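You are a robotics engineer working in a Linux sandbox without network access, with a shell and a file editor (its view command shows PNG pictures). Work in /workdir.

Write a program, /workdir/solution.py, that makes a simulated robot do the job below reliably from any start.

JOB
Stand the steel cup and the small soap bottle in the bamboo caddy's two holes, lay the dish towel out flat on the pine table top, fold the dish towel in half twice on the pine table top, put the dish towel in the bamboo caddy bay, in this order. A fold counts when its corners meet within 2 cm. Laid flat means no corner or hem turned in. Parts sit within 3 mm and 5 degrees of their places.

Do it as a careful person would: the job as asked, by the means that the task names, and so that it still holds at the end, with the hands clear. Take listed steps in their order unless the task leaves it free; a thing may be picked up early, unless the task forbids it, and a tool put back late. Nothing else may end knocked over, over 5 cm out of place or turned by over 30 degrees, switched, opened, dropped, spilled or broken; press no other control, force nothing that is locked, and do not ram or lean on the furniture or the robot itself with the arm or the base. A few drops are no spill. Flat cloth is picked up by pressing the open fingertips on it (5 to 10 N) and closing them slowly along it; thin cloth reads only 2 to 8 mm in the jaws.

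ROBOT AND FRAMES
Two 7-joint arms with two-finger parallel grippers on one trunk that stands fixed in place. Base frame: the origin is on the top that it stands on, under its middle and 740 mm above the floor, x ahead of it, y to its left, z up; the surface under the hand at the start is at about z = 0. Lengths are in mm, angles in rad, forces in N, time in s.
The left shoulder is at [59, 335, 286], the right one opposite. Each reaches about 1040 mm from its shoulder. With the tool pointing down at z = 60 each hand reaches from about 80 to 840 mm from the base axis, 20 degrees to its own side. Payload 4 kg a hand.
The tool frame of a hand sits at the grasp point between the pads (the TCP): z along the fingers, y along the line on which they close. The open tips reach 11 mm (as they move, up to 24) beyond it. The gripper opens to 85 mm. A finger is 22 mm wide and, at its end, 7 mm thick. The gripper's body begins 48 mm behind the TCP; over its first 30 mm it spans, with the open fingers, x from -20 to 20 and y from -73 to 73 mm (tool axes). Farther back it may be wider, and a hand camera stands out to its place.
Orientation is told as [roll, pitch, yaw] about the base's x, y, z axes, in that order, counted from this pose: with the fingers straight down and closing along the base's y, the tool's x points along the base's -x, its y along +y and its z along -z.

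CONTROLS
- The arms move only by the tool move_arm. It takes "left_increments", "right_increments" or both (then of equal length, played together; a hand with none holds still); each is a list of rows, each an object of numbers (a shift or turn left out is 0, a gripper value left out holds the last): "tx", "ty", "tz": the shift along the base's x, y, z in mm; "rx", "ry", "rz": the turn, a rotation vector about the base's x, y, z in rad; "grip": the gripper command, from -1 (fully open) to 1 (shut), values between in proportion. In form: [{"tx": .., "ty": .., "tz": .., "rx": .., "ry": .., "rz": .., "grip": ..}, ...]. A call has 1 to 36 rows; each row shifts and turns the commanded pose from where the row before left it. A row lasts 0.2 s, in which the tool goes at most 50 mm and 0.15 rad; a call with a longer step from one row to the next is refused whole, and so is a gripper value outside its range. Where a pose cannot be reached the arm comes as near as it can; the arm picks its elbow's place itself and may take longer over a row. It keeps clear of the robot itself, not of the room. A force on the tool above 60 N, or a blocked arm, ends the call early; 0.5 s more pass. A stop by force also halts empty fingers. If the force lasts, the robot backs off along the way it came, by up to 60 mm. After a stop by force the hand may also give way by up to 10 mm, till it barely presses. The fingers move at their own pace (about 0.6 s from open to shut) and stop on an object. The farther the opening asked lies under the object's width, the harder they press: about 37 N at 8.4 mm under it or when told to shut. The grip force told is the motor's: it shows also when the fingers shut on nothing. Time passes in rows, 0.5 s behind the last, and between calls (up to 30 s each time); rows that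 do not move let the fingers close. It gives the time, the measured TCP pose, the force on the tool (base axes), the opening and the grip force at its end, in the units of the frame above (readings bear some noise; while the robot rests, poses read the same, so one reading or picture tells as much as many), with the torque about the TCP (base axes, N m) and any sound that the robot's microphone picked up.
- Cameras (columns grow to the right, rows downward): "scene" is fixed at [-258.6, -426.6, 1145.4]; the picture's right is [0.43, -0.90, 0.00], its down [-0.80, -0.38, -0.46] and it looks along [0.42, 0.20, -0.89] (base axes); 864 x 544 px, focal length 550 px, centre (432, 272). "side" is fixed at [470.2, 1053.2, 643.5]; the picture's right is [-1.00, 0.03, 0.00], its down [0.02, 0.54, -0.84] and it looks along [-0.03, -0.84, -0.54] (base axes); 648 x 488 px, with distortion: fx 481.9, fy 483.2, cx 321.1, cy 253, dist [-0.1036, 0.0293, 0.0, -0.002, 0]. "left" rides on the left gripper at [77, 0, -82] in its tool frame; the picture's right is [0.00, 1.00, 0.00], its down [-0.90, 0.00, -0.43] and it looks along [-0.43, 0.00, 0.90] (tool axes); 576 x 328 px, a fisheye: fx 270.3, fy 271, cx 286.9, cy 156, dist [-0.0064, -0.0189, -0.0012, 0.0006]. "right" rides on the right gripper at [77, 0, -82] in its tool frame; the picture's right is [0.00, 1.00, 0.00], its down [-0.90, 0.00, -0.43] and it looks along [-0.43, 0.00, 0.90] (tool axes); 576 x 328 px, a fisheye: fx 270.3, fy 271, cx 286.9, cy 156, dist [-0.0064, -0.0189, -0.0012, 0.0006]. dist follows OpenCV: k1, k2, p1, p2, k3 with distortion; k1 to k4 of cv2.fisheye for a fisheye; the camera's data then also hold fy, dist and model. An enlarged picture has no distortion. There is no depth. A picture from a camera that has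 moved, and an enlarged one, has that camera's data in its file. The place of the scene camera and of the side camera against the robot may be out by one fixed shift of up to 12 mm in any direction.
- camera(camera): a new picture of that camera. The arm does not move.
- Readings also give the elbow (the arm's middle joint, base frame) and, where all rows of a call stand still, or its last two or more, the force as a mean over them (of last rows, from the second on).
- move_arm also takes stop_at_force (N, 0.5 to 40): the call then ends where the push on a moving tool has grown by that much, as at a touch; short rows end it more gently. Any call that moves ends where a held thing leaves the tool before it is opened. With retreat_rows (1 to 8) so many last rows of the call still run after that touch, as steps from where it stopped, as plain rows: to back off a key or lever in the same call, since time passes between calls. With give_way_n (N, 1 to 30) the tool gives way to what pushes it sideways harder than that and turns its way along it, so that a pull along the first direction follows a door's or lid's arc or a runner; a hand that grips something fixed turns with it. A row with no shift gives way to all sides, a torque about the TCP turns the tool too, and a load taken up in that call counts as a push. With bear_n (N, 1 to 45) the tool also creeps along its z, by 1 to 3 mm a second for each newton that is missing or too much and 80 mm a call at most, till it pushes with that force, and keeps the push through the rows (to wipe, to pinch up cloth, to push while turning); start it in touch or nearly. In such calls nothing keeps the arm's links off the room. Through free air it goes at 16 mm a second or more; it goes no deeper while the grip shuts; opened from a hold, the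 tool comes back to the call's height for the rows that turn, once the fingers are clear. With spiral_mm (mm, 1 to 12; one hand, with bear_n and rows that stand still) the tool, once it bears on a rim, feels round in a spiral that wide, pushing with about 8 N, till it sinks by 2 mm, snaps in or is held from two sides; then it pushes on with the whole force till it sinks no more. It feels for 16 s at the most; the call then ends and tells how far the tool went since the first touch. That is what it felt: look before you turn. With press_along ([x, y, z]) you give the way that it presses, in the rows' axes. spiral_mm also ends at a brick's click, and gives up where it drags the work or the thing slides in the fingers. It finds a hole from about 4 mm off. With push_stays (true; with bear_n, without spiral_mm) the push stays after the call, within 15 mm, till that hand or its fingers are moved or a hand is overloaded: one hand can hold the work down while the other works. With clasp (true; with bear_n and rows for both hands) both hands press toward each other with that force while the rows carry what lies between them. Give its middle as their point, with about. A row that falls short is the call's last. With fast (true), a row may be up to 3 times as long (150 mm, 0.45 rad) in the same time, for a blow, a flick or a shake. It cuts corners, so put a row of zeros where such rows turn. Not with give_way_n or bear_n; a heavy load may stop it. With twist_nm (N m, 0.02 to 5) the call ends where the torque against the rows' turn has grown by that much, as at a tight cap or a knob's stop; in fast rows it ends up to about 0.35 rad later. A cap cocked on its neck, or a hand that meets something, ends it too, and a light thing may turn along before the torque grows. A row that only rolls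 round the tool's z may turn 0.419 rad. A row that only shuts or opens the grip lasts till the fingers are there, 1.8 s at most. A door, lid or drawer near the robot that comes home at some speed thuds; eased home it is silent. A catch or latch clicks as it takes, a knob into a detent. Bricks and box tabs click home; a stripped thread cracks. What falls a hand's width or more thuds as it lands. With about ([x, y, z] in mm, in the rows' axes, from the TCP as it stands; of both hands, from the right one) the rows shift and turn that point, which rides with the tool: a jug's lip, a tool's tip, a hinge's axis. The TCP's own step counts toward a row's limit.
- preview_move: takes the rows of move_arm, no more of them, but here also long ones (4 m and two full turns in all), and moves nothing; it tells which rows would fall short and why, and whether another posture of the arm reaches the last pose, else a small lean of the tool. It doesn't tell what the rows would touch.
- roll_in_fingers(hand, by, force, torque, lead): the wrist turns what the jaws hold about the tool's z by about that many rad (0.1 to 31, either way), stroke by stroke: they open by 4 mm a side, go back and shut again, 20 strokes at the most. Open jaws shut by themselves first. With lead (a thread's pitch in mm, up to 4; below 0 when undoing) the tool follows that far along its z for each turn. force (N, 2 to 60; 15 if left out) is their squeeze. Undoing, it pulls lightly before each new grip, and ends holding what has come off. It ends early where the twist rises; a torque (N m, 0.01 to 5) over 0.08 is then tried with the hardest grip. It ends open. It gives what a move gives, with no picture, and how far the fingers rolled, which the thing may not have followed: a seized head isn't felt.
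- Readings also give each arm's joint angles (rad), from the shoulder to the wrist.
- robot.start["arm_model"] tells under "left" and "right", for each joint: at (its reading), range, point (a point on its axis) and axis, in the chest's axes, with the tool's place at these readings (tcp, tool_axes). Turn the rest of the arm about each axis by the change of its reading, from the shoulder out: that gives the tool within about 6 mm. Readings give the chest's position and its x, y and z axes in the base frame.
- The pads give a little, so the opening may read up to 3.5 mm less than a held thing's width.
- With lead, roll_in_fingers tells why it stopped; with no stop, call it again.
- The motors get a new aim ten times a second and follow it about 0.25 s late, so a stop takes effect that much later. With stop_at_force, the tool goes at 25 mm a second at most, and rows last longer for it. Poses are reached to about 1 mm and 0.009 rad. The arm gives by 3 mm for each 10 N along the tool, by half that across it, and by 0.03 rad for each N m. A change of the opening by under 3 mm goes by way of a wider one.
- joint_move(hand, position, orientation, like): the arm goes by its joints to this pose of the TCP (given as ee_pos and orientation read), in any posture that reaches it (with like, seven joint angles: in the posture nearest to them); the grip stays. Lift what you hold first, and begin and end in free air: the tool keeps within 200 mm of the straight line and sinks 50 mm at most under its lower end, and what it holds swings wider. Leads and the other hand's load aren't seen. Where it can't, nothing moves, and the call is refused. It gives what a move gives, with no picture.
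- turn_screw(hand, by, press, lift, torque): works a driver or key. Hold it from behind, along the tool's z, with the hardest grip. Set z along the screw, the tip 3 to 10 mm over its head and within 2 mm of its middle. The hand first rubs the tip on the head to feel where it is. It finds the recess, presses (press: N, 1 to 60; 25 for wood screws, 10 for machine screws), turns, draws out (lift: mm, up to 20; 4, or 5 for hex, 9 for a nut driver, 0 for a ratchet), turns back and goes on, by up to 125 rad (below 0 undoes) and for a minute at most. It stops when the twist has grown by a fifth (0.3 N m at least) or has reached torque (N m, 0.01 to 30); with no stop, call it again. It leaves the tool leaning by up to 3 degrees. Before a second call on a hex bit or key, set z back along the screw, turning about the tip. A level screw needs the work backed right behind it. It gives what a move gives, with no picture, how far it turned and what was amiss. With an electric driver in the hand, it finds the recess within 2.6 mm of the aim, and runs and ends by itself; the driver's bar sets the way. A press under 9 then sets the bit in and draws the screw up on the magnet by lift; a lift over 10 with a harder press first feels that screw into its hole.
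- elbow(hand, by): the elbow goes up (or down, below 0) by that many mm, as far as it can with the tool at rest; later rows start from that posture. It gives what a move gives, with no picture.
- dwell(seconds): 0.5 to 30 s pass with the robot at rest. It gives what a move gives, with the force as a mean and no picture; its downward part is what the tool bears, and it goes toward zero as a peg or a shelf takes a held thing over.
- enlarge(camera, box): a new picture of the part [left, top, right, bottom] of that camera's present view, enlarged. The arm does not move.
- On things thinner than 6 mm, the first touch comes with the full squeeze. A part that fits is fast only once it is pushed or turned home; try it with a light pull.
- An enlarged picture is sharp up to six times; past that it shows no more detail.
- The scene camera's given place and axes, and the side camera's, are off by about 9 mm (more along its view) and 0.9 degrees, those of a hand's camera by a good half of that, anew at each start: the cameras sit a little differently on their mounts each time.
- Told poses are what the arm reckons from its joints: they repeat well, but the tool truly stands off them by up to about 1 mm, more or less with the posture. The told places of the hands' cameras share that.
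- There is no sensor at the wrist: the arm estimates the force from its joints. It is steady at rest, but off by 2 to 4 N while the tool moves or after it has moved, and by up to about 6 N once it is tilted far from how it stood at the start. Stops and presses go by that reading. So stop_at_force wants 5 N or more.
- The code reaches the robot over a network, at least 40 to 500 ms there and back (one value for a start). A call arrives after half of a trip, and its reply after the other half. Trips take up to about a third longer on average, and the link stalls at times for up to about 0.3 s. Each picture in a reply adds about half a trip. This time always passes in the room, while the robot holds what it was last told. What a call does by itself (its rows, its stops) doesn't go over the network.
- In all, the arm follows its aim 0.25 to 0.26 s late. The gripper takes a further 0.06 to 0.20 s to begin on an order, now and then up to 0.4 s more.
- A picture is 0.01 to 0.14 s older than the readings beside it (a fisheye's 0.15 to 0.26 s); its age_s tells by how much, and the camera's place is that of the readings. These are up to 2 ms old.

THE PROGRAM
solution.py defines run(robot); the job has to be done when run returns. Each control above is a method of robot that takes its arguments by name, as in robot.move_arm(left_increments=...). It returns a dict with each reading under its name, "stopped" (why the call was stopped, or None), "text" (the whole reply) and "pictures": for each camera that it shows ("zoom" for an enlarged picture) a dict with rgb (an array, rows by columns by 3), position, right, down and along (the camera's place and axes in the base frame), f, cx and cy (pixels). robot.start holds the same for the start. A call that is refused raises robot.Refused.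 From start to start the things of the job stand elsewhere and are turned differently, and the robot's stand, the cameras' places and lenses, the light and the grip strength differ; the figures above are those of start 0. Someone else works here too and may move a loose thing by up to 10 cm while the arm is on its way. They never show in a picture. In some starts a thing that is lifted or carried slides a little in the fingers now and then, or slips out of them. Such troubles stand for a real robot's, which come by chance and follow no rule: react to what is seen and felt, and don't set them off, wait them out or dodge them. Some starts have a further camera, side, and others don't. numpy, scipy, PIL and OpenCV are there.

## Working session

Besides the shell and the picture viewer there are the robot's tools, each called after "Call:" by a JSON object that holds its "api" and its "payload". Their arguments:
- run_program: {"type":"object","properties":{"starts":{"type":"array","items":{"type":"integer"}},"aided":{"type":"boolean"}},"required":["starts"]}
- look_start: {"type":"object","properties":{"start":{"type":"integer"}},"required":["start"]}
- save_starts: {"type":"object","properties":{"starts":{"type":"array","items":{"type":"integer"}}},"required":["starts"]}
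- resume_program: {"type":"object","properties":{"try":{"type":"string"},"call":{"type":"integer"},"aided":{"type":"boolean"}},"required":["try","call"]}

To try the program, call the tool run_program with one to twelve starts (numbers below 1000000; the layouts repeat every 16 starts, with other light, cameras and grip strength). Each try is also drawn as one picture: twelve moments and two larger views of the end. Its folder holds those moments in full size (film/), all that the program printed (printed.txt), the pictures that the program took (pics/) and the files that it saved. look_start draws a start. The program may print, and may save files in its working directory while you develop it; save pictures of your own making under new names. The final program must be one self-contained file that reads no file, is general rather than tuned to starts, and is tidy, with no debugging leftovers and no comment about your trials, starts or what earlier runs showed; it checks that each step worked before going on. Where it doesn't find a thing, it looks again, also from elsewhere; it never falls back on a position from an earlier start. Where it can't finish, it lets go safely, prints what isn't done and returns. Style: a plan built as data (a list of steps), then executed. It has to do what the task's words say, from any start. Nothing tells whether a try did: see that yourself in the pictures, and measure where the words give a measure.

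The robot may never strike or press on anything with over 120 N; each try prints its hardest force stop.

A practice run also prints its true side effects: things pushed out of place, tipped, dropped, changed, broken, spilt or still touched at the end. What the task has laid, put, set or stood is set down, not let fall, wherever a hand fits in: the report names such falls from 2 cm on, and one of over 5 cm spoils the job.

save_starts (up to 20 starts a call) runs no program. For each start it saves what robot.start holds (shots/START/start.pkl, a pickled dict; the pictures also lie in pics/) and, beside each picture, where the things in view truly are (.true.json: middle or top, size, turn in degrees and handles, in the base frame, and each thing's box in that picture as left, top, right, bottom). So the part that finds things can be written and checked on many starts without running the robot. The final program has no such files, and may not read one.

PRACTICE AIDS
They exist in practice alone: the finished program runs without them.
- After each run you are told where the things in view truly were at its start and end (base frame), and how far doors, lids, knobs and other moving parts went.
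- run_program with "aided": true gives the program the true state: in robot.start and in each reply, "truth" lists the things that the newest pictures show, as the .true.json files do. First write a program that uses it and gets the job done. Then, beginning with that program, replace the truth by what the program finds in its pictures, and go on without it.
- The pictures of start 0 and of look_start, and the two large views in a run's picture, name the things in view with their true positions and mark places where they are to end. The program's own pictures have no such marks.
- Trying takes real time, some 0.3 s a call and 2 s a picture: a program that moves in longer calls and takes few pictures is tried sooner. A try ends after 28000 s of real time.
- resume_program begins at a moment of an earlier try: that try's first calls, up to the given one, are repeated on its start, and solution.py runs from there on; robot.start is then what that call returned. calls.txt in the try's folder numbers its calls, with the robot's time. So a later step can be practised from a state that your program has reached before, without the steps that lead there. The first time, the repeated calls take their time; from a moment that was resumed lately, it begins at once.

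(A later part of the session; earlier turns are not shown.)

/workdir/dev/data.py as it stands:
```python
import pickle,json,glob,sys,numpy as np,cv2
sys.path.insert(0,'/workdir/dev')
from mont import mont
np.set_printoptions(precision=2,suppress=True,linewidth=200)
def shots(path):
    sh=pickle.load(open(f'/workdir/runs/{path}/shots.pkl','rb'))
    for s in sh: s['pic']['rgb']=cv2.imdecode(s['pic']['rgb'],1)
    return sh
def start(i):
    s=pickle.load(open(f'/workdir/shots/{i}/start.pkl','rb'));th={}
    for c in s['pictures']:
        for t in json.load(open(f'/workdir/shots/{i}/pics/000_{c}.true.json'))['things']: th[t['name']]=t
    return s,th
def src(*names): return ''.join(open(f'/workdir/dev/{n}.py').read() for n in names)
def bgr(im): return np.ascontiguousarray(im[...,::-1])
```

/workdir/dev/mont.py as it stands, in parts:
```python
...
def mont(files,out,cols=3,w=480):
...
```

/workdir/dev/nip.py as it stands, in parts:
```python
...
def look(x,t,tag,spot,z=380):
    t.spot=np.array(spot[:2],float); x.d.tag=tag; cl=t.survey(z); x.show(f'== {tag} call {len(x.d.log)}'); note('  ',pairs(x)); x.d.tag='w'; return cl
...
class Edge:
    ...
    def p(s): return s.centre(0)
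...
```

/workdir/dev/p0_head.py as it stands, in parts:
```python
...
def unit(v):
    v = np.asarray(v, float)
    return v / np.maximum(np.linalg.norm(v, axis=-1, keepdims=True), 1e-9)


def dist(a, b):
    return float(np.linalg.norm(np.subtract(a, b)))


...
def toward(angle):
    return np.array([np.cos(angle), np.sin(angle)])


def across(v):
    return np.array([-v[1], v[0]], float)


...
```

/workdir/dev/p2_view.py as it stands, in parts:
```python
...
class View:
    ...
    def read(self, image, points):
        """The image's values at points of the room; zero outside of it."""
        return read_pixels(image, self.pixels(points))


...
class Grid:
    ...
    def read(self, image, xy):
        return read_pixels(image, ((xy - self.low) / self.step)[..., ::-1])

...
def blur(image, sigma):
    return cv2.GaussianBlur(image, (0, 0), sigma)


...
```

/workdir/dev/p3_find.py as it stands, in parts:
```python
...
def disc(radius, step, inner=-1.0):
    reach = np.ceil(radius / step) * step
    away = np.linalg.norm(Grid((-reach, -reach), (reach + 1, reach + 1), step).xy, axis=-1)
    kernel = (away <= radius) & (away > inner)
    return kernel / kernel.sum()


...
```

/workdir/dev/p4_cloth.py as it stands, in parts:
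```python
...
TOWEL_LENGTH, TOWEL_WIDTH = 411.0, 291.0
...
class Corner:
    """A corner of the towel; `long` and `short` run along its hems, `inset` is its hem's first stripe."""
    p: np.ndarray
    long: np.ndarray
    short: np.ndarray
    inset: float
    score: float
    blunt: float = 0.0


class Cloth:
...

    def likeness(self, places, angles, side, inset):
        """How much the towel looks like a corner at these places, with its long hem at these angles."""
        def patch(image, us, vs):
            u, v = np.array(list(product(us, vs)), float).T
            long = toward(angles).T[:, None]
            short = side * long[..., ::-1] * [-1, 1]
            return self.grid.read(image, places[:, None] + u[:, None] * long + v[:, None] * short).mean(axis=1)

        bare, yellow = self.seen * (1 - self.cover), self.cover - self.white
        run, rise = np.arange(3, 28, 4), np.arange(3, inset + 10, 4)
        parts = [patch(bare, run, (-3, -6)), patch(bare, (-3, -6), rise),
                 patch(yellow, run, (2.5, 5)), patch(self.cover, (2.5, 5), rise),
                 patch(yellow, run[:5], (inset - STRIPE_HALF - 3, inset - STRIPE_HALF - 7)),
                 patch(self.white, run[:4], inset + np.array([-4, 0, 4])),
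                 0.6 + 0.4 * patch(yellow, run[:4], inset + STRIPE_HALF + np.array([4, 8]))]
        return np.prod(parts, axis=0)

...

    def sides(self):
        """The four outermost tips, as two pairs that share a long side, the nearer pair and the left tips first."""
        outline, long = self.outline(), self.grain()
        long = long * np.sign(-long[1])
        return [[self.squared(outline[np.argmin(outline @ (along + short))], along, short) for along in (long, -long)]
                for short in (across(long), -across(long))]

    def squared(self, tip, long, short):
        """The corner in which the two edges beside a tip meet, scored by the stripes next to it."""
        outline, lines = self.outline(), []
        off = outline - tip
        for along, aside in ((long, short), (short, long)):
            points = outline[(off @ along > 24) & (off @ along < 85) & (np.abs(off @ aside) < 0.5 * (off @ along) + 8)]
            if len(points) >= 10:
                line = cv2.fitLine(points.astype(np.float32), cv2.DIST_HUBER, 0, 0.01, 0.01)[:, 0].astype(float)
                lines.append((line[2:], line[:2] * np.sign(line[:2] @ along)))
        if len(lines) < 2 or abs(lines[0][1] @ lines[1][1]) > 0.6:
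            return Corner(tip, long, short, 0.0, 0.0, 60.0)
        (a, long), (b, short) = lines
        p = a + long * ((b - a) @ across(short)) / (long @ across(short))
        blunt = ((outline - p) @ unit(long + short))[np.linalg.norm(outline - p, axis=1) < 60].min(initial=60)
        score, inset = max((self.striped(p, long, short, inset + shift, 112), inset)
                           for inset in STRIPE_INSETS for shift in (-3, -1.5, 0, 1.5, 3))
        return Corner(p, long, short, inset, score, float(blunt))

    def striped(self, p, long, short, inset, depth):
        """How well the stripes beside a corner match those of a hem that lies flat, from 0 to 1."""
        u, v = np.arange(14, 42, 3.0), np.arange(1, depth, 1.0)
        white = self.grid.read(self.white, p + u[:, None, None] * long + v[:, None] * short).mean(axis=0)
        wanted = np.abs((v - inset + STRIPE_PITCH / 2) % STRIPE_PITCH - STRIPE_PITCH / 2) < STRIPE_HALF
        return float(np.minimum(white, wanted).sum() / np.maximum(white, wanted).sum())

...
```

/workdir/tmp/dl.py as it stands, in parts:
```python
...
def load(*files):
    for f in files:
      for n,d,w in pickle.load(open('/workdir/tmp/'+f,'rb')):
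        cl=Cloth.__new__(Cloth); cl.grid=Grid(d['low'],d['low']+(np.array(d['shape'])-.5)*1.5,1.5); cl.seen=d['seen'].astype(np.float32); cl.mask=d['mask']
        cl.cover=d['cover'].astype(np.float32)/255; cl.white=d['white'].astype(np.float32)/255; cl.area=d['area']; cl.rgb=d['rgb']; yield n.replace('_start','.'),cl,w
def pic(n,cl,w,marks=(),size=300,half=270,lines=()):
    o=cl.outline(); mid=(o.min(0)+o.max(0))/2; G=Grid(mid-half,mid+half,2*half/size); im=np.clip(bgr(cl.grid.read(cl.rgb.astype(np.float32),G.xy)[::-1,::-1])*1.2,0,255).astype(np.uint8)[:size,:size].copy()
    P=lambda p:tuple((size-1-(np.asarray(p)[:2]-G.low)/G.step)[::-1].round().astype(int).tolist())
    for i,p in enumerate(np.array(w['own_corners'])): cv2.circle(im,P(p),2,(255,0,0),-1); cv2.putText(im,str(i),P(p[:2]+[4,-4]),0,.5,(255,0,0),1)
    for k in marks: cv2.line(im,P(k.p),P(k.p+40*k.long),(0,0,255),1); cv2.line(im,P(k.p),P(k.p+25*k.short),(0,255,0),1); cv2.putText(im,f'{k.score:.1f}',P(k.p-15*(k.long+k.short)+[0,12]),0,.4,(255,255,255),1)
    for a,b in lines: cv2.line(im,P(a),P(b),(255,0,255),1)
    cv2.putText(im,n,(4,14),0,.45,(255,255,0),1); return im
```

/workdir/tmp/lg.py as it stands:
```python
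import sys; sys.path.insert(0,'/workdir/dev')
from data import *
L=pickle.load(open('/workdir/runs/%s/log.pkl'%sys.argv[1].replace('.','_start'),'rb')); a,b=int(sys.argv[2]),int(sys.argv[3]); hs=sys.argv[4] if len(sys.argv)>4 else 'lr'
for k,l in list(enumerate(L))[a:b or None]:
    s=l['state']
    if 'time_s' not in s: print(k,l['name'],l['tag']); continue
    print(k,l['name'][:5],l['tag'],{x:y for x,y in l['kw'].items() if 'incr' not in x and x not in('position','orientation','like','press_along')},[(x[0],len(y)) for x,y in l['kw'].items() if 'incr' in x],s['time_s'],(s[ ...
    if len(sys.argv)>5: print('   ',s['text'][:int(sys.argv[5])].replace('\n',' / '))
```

View /workdir/tmp/a.png

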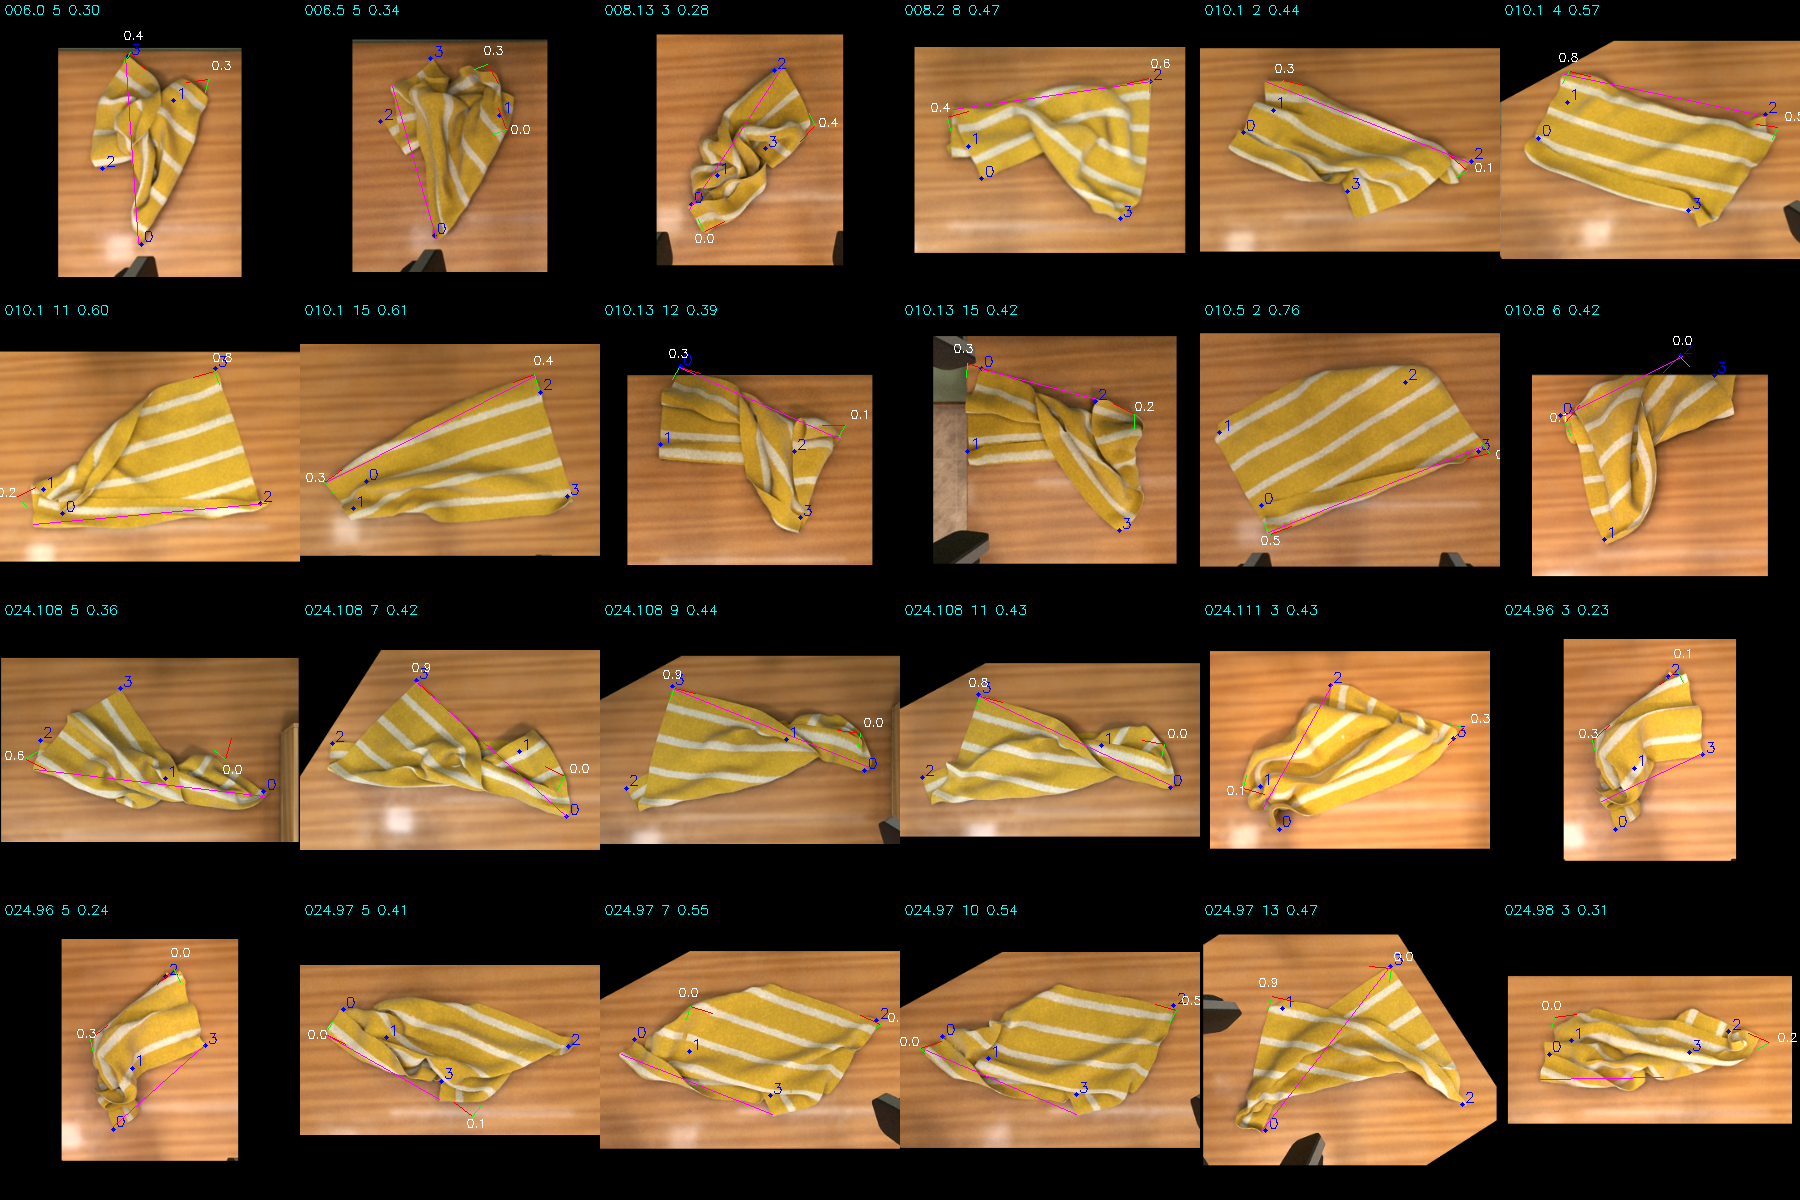

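```bash
cd /workdir; python3 tmp/lg.py 024.111 60 0 lr | cut -c1-230; cat tmp/m7.py dev/mock.py; grep -n "def disc" -A6 dev/p3_find.py
```

```text
60 move_  {'stop_at_force': 5.5} [('l', 7), ('r', 7)] 130.2 stopped in row 7 (right hand): the force on the tool changed by as muc |l [654, 204, 334] F[-1, -2, 0] g2.4,42.0 |r [655, -174, 333] F[-2, 5, -4] g2.4,41.8
61 move_  {} [('l', 25), ('r', 25)] 136.0  |l [364, 201, 32] F[1, -3, -1] g2.4,41.6 |r [363, -173, 33] F[0, 2, 1] g2.4,41.5
62 move_  {} [('l', 4), ('r', 4)] 138.4  |l [364, 201, 31] F[0, -1, -2] g48.5,0.1 |r [363, -174, 32] F[0, 0, 1] g48.5,0.1
63 move_  {} [('l', 4), ('r', 4)] 140.1  |l [363, 201, 101] F[0, 0, 0] g85.2,0.1 |r [362, -174, 102] F[1, 1, 0] g85.2,0.1
64 move_  {} [('r', 6)] 141.9  |l [363, 201, 101] F[0, 0, 0] g85.2,0.1 |r [461, -297, 180] F[-1, 0, -2] g85.2,0.1
65 move_  {} [('l', 8)] 144.3  |l [530, 156, 303] F[0, -1, 0] g85.2,0.0 |r [460, -297, 180] F[-1, 0, -1] g85.2,0.1
66 enlarge 
67 move_  {} [('l', 13)] 148.0  |l [335, -50, 304] F[0, -1, 0] g85.2,0.1 |r [460, -297, 180] F[-1, 0, -1] g85.2,0.0
68 enlarge 
69 joint  {'hand': 'right'} [] 156.4  |l [335, -50, 304] F[-1, 0, 0] g85.2,0.1 |r [341, -357, 225] F[0, 2, 0] g85.2,0.1
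70 joint  {'hand': 'right'} [] 160.0  |l [335, -50, 304] F[0, 0, 0] g85.2,0.2 |r [339, -290, 166] F[2, 0, 2] g85.2,0.0
71 joint  {'hand': 'right'} [] 163.8  |l [335, -50, 304] F[0, -1, 1] g85.2,0.1 |r [387, -150, 116] F[1, 1, 1] g85.2,0.1
72 move_  {} [('r', 3)] 165.5  |l [335, -50, 304] F[0, 0, 1] g85.2,0.1 |r [387, -150, 116] F[1, 1, 1] g0.0,31.2
73 move_  {} [('r', 3)] 166.8  |l [335, -50, 304] F[-1, 0, 2] g85.2,0.1 |r [387, -150, 43] F[0, 0, 1] g0.0,30.7
74 move_  {'stop_at_force': 6} [('r', 6)] 168.6 stopped in row 6 (right hand): the force on the tool changed by as muc |l [335, -50, 304] F[0, 0, 1] g85.2,0.1 |r [387, -150, 27] F[1, 1, 1] g0.0,31.2
75 move_  {} [('r', 14)] 172.1  |l [335, -50, 304] F[1, 0, 1] g85.2,0.0 |r [338, -221, 28] F[1, 1, 1] g0.0,31.0
76 move_  {} [('r', 1)] 173.4  |l [335, -50, 304] F[1, -1, 1] g85.2,0.0 |r [338, -220, 28] F[0, 2, 0] g45.1,0.0
exec(open('/workdir/dev/mock.py').read())
import time
ST={}
def fake(self,views,room,z=2.):
    self.grid=g=Grid((60,room.right),(room.back+12,room.right+1260),1.5); off=g.xy-ST['mid']; u=off@toward(ST['a']); v=off@across(toward(ST['a']))
    self.mask=(abs(u)<ST['L']/2)&(abs(v)<ST['W']/2); self.area=self.mask.sum()*2.25; self.cover=self.mask.astype(np.float32); self.seen=np.ones_like(self.cover)
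    self.white=(self.cover*(abs((v+ST['W']/2-21+29.5)%59-29.5)<7)).astype(np.float32)
Cloth.__init__=fake; Eyes.picture=lambda s,h:None
def note(*a):
    if VERB: print('  ',*a)
VERB=len(sys.argv)>2
_snag=Body.snag
def snag(s,h,p):
    r=_snag(s,h,p)
    if r and VERB:
        ch=s.chains[h]; tr=ch.follow(s.joints(h),p)[0][:,0]; mid,rad=ch.balls(tr,s.gaps(h,p)); fr=np.array([[s.room.clearance(np.repeat(m[None,j:j+1],5,1),rad[[j]*5],s.target)[0] for j in range(len(rad)-4)] for m in mid]); a,b=np.unravel_index(fr.argmin(),fr.shape)
        print("     snag",r,p[-1].R[:,2].round(1),'ball',b,mid[a,b].round(),fr.min().round(),'mast',ball_gap(mid,rad,MAST_BALLS[:,:3],MAST_BALLS[:,3]).min().round(),tr[a].round(1))
    return r
Body.snag=snag
for i in eval(sys.argv[1]):
    m=Mock(i); x,hands=setup(m); watch=lambda *a:None
    V.update(rounds=8,pull=360,pullz=120,sweep=2,brush=1.5,inset2=60,stow=50,stowz=8); home=hands.home; S=Spreader(hands); F=Folder(hands); heap=np.array(x.W()['centre'][:2]); out=[]
    def st(mid,a,L,W): ST.update(mid=np.array(mid,float),a=a,L=L,W=W); hands.spot=ST['mid']; return hands.survey()
    def lay(k,*a): s=st(*a).sides(); assert S.lay(s[k],s[1-k]),'no plan'
    flat=(home+[145,0],np.pi/2,411,291)
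    def brush():
        for s in st(*flat).sides():
            for c in s:
                n=len(x.d.log); w=unit(c.long+c.short); hands.brush(c.p+66*w,c.p-20*w,1.5); assert len(x.d.log)>n+2,'no brush'
    steps=dict(pull=lambda:S.pull(st(heap,0.3,200,130)),lay1=lambda:lay(0,heap+[0,-150],np.pi/2+.45,350,240),lay2=lambda:lay(1,*flat),brush=brush,
        f1=lambda:(st(*flat),F.fold_once()),f2=lambda:(st(home+[73,0],np.pi/2,411,146),F.fold_again()),stow=lambda:(st(home+[73,-103],np.pi/2,206,146),F.stow()))
    for k,f in steps.items():
        t0,c0=m.t,time.process_time()
        try: f(); out.append(f'{k} {m.t-t0:.0f}/{time.process_time()-c0:.0f}')
        except (Trouble,AssertionError) as e:
            out.append(f'{k} FAIL {e}')
            try: hands.let_go()
            except Trouble as e: out.append(f'letgo {e}')
    print(i,home,heap,' | '.join(out),flush=True)
import sys; sys.path.insert(0,'/workdir/dev')
from data import *
exec(open('/workdir/solution.py').read())
class Mock:
    class Refused(Exception): pass
    def __init__(s,i):
        s.start,s.th=start(i); s.start=dict(s.start,truth=list(s.th.values())); s.s={k:v for k,v in s.start.items() if k not in('pictures',)}; s.t=0; s.swings=0
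        s.ch={h:Chain(s.start['arm_model'][h],np.array(s.start['chest position'])) for h in HANDS}
        for h in HANDS: s.put(h,np.array([s.s[h+'_joint angles']]))
    def put(s,h,q):
        _,_,p,R=s.ch[h].forward(q); s.s[h+'_joint angles']=q[0].tolist(); s.s[h+'_ee_pos']=p[0].tolist(); s.s[h+'_orientation']=Rotation.from_matrix(R[0]@np.diag([-1.,1,-1])).as_euler('xyz').tolist()
    def out(s,stopped=None): s.s['stopped']=stopped; s.s['time_s']=round(s.t,1); return dict(s.s)
    def move_arm(s,**kw):
        st=None
        for h in HANDS:
            rows=kw.get(h+'_increments') or []; assert len(rows)<=36; q=np.array([s.s[h+'_joint angles']]); _,_,p,R=s.ch[h].forward(q); p,R=p[0],R[0]
            for r in rows:
                d=np.array([r.get(k,0) for k in('tx','ty','tz','rx','ry','rz')]); assert np.linalg.norm(d[:3])<=50*(3 if kw.get('fast') else 1) and np.linalg.norm(d[3:])<=.15*(3 if kw.get('fast') else 1),d
                p=p+d[:3]; R=turn(d[3:])@R; q,_=s.ch[h].solve(q,Pose(p,R),3)
                if 'grip' in r: s.s[h+'_finger_gap']=max((1-r['grip'])/2*85,2.0)
                if kw.get('stop_at_force') and p[2]+tip_reach(s.s[h+'_finger_gap'])*R[2,2]<0: st='force'; break
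            s.put(h,q)
        s.t+=0.2*max(len(kw.get(h+'_increments') or []) for h in HANDS)+0.8
        return s.out(st)
    def joint_move(s,hand,position,orientation,like): s.put(hand,np.array([like])); s.t+=4; s.swings+=1; return s.out()
    def enlarge(s,**kw): return dict(pictures={'zoom':dict(rgb=np.zeros((4,4,3),np.uint8),f=1,cx=0,cy=0,position=[0,0,0],right=[1,0,0],down=[0,1,0],along=[0,0,1])})
    camera=enlarge
def why(b,hand,path,later=()):
    ch=b.chains[hand]; q=ch.postures(path[0])
    if not len(q): print('  no posture'); return
    m=b.rate(hand,q,path,later); k=np.argmax(m); poses=densify([*path,*later]); tr,miss=ch.follow(q[k:k+1],poses); tr=tr[:,0]; g=b.gaps(hand,poses)
    mid,r=ch.balls(tr,g); room=b.room.clearance(mid,r); i=np.argmin(room)
    per=[b.room.clearance(np.concatenate([mid[i:i+1,[j]*5]],1),r[[j]*5])[0] if j<len(r)-4 else 99 for j in range(len(r))]
    sl=ch.slack(tr); j=np.argmin(sl); jj=np.argmin(np.minimum(tr[j]-ch.low,ch.high-tr[j])-JOINT_MARGINS)
    print(f'  {hand} merit {m[k]:.0f} miss {miss[0]:.1f} room {room[i]:.0f} at {poses[i].p.round()} ball {np.argmin(per)} {mid[i,np.argmin(per)].round()} slack {600*sl[j]:.0f} j{jj+1} at {poses[j].p.round()} mast {ball_gap(mid,r,MAST_BALLS[:,:3],MAST_BALLS[:,3]).min()-10:.0f} other {ball_gap(mid,r,*b.balls(other_hand(hand)))[:len(densify(path))].min()-10:.0f} q0 {q[k].round(1)}')
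_choose=Body.choose
def choose(s,hand,plans,enough=20.):
    plans=list(plans); p=_choose(s,hand,plans,enough)
    if p is None:
        ms=[s.best_posture(hand,*pl[:2])[0] for pl in plans]; print()
        for k in np.argsort(ms)[::-1][:2]: why(s,hand,*plans[k][:2])
    return p
Body.choose=choose
106:def disc(radius, step, inner=-1.0):
107-    reach = np.ceil(radius / step) * step
108-    away = np.linalg.norm(Grid((-reach, -reach), (reach + 1, reach + 1), step).xy, axis=-1)
109-    kernel = (away <= radius) & (away > inner)
110-    return kernel / kernel.sum()
111-
112-
```

```bash
cd /workdir; cp dev/p4_cloth.py dev/p4_old.py; cp dev/p7_towel.py dev/p7_v2.py; python3 - <<'EOF'
s=open('dev/p4_cloth.py').read()
a=s.index('    def likeness('); b=s.index('    def sides(self)')
s=s[:a]+'''    def around(self, place, radius):
        return self.mask & (np.linalg.norm(self.grid.xy - place, axis=-1) < radius)

    def grain(self, region):
        """The direction in which the stripes mostly run in a region."""
        inside = region & ndimage.binary_erosion(self.mask, iterations=3)
        along_x, along_y = (slope[inside] for slope in np.gradient(blur(self.white, 1.5)))
        return across(toward(np.angle(((along_x + 1j * along_y) ** 2).sum()) / 2))

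    def tips(self):
        """The pointed places of the outline, each taken for a corner."""
        outline, tips = self.outline(), []
        crowd = self.grid.read(cv2.filter2D(self.cover, -1, disc(24, self.grid.step)), outline)
        pointed = (crowd < 0.42) & (crowd <= ndimage.minimum_filter1d(crowd, 25, mode="wrap"))
        for tip, share in sorted(zip(outline[pointed], crowd[pointed]), key=lambda pair: pair[1]):
            if all(dist(tip, other.p) > 25 for other in tips):
                near = self.around(tip, 50)
                inward, long = self.grid.xy[near].mean(axis=0) - tip, self.grain(near)
                long, short = (np.copysign(1, way @ inward) * way for way in (long, across(long)))
                corner = self.squared(tip, long, short)
                tips.append(corner if dist(corner.p, tip) < 25 else Corner(tip, long, short))
                tips[-1].sharp = float(0.42 - share)
        return tips

    def hems(self):
        """Pairs of tips, the left one first, each with a merit that tells how like the ends of a long hem they look."""
        found = []
        for pair in combinations(sorted(self.tips(), key=lambda tip: -tip.p[1]), 2):
            span = pair[1].p - pair[0].p
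            merit, ends = -0.1 * max(np.linalg.norm(span) - TOWEL_LENGTH - 12, 0), []
            for tip, long in zip(pair, (unit(span), -unit(span))):
                agrees = max(tip.long @ long, 0) ** 2
                merit += 3 * agrees + 8 * tip.sharp + tip.score * agrees
                short = np.copysign(1, across(long) @ (tip.long + tip.short)) * across(long)
                ends.append(tip if agrees > 0.75 else Corner(tip.p, long, short))
            if np.linalg.norm(span) > 220:
                found.append((merit, ends))
        return found

'''+s[b:]
s=s.replace('''    inset: float
    score: float
    blunt: float = 0.0
''','''    score: float = 0.0
    blunt: float = 0.0
    sharp: float = 0.0
''').replace('''"""A corner of the towel; `long` and `short` run along its hems, `inset` is its hem's first stripe."""''','''"""A corner of the towel; `long` and `short` run along its hems, and `blunt` of its point is missing."""''')
s=s.replace("outline, long = self.outline(), self.grain()","outline, long = self.outline(), self.grain(self.mask)")
s=s.replace("return Corner(tip, long, short, 0.0, 0.0, 60.0)","return Corner(tip, long, short)")
s=s.replace('''        score, inset = max((self.striped(p, long, short, inset + shift, 112), inset)
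                           for inset in STRIPE_INSETS for shift in (-3, -1.5, 0, 1.5, 3))
        return Corner(p, long, short, inset, score, float(blunt))''','''        score = max(self.striped(p, long, short, inset + shift, 112)
                    for inset in STRIPE_INSETS for shift in (-3, -1.5, 0, 1.5, 3))
        return Corner(p, long, short, score, float(blunt))''')
open('dev/p4_cloth.py','w').write(s)
EOF
cd tmp; cat > ps4.py <<'EOF'
exec(open('/workdir/tmp/dl.py').read())
def label(p,w,tol=55):
    c=np.array(w['own_corners'])[:,:2]
    return min(max(dist(p[0],c[a]),dist(p[1],c[b])) for a,b in((0,3),(3,0),(1,2),(2,1)))<tol
ok=poss=n0=0; ims=[]; heaps=[]; t0=time.time()
for n,cl,w in load('d1.pkl'):
    sh=cl.area/411/291; o=cl.outline(); ext=cv2.minEnclosingCircle(o.astype(np.float32))[1]*2; c=np.array(w['own_corners'])
    if ext<300 or sh>.9 or (dist(c[0],c[1])<70 and dist(c[2],c[3])<70): continue
    H=cl.hems(); n0+=1
    if not H: continue
    m,best=max(H,key=lambda h:h[0]); good=label([k.p for k in best],w); ok+=good; p=any(label([k.p for k in h[1]],w) for h in H); poss+=p
    if not good and sh>.33: ims.append(pic(n+f' {sh:.2f} m{m:.1f} {p}',cl,w,best))
print(ok,poss,n0,time.time()-t0); mont(ims[:30],'a.png',6,300); print(len(ims))
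EOF
python3 ps4.py
```

```text
59 81 103 4.946427345275879
27
```

View /workdir/tmp/a.png

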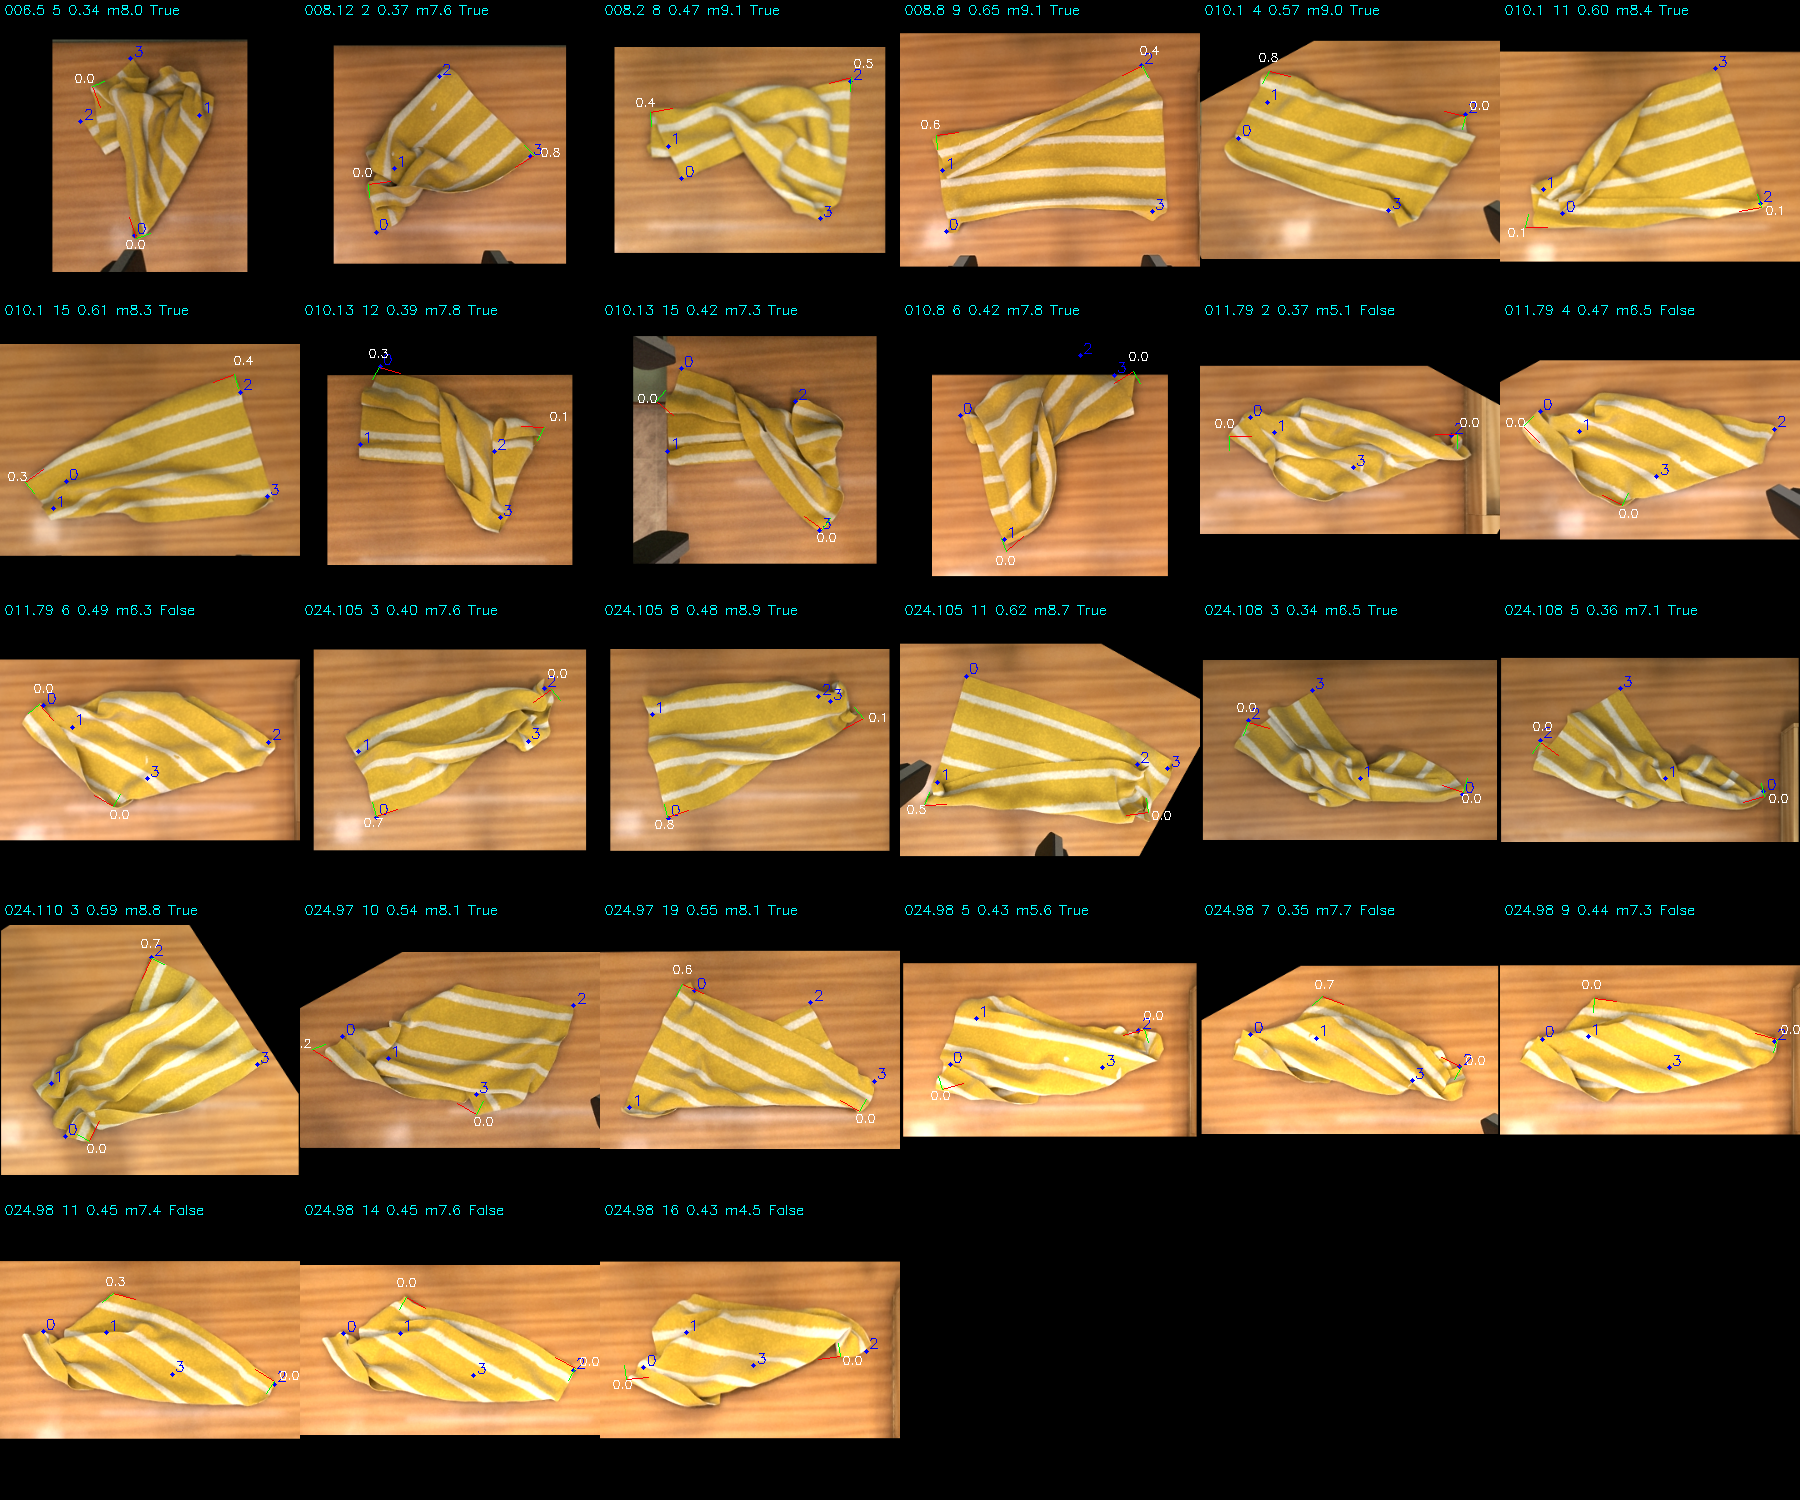

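```bash
cd /workdir/tmp; cat > ps5.py <<'EOF'
exec(open('/workdir/tmp/dl.py').read())
def label(p,w,tol=55):
    c=np.array(w['own_corners'])[:,:2]
    return min(max(dist(p[0],c[a]),dist(p[1],c[b])) for a,b in((0,3),(3,0),(1,2),(2,1)))<tol
D=[]
for n,cl,w in load('d1.pkl'):
    sh=cl.area/411/291; o=cl.outline(); c=np.array(w['own_corners'])
    if sh<.33 or sh>.9 or (dist(c[0],c[1])<70 and dist(c[2],c[3])<70): continue
    X=[];y=[]; pts=cl.grid.xy[cl.mask][::7]
    for a,b in combinations(sorted(cl.tips(),key=lambda t:-t.p[1]),2):
        u=unit(b.p-a.p); d=dist(a.p,b.p)
        if d<220: continue
        ag=[max(a.long@u,0)**2,max(-b.long@u,0)**2]; off=(pts-a.p)@across(u); s=(off>0).mean()
        X.append([1,max(d-423,0)/100,max(380-d,0)/100,sum(ag),a.sharp+b.sharp,a.score*ag[0]+b.score*ag[1],min(s,1-s),float(s>.5),max(a.score*ag[0]**2,b.score*ag[1]**2)]); y.append(label((a.p,b.p),w))
    if X: D.append((np.array(X),np.array(y)))
names='1 long short agree sharp score beyond near maxscore'.split()
for use in (range(9),[0,1,2,3,4,5,6,7],[0,1,3,4,5,6,7],[0,1,2,3,4,5,6],[0,1,3,4,5,7],[0,1,3,4,5]):
    use=list(use)
    def f(w): return sum(np.logaddexp.reduce(X[:,use]@w)-np.logaddexp.reduce((X[:,use]@w)[y]) for X,y in D if y.any())+.02*w@w
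    w=minimize(f,np.zeros(len(use))).x
    print({names[k]:float(round(v,1)) for k,v in zip(use,w)},round(f(w)),'top1',sum(y[np.argmax(X[:,use]@w)] for X,y in D),'of',sum(y.any() for X,y in D),len(D))
EOF
python3 ps5.py
```

```text
{'1': 0.0, 'long': -5.8, 'short': -0.7, 'agree': 1.1, 'sharp': 2.9, 'score': 3.2, 'beyond': -2.1, 'near': 0.7, 'maxscore': 0.2} 40 top1 57 of 74 82
{'1': 0.0, 'long': -5.8, 'short': -0.7, 'agree': 1.1, 'sharp': 2.8, 'score': 3.3, 'beyond': -2.2, 'near': 0.7} 40 top1 56 of 74 82
{'1': 0.0, 'long': -5.8, 'agree': 1.3, 'sharp': 3.6, 'score': 3.4, 'beyond': -1.3, 'near': 0.8} 41 top1 56 of 74 82
{'1': 0.0, 'long': -5.6, 'short': -0.8, 'agree': 1.3, 'sharp': 3.8, 'score': 2.7, 'beyond': -2.5} 41 top1 57 of 74 82
{'1': 0.0, 'long': -6.4, 'agree': 1.3, 'sharp': 3.7, 'score': 3.8, 'near': 0.9} 41 top1 54 of 74 82
{'1': 0.0, 'long': -6.4, 'agree': 1.5, 'sharp': 4.9, 'score': 3.1} 42 top1 55 of 74 82
```

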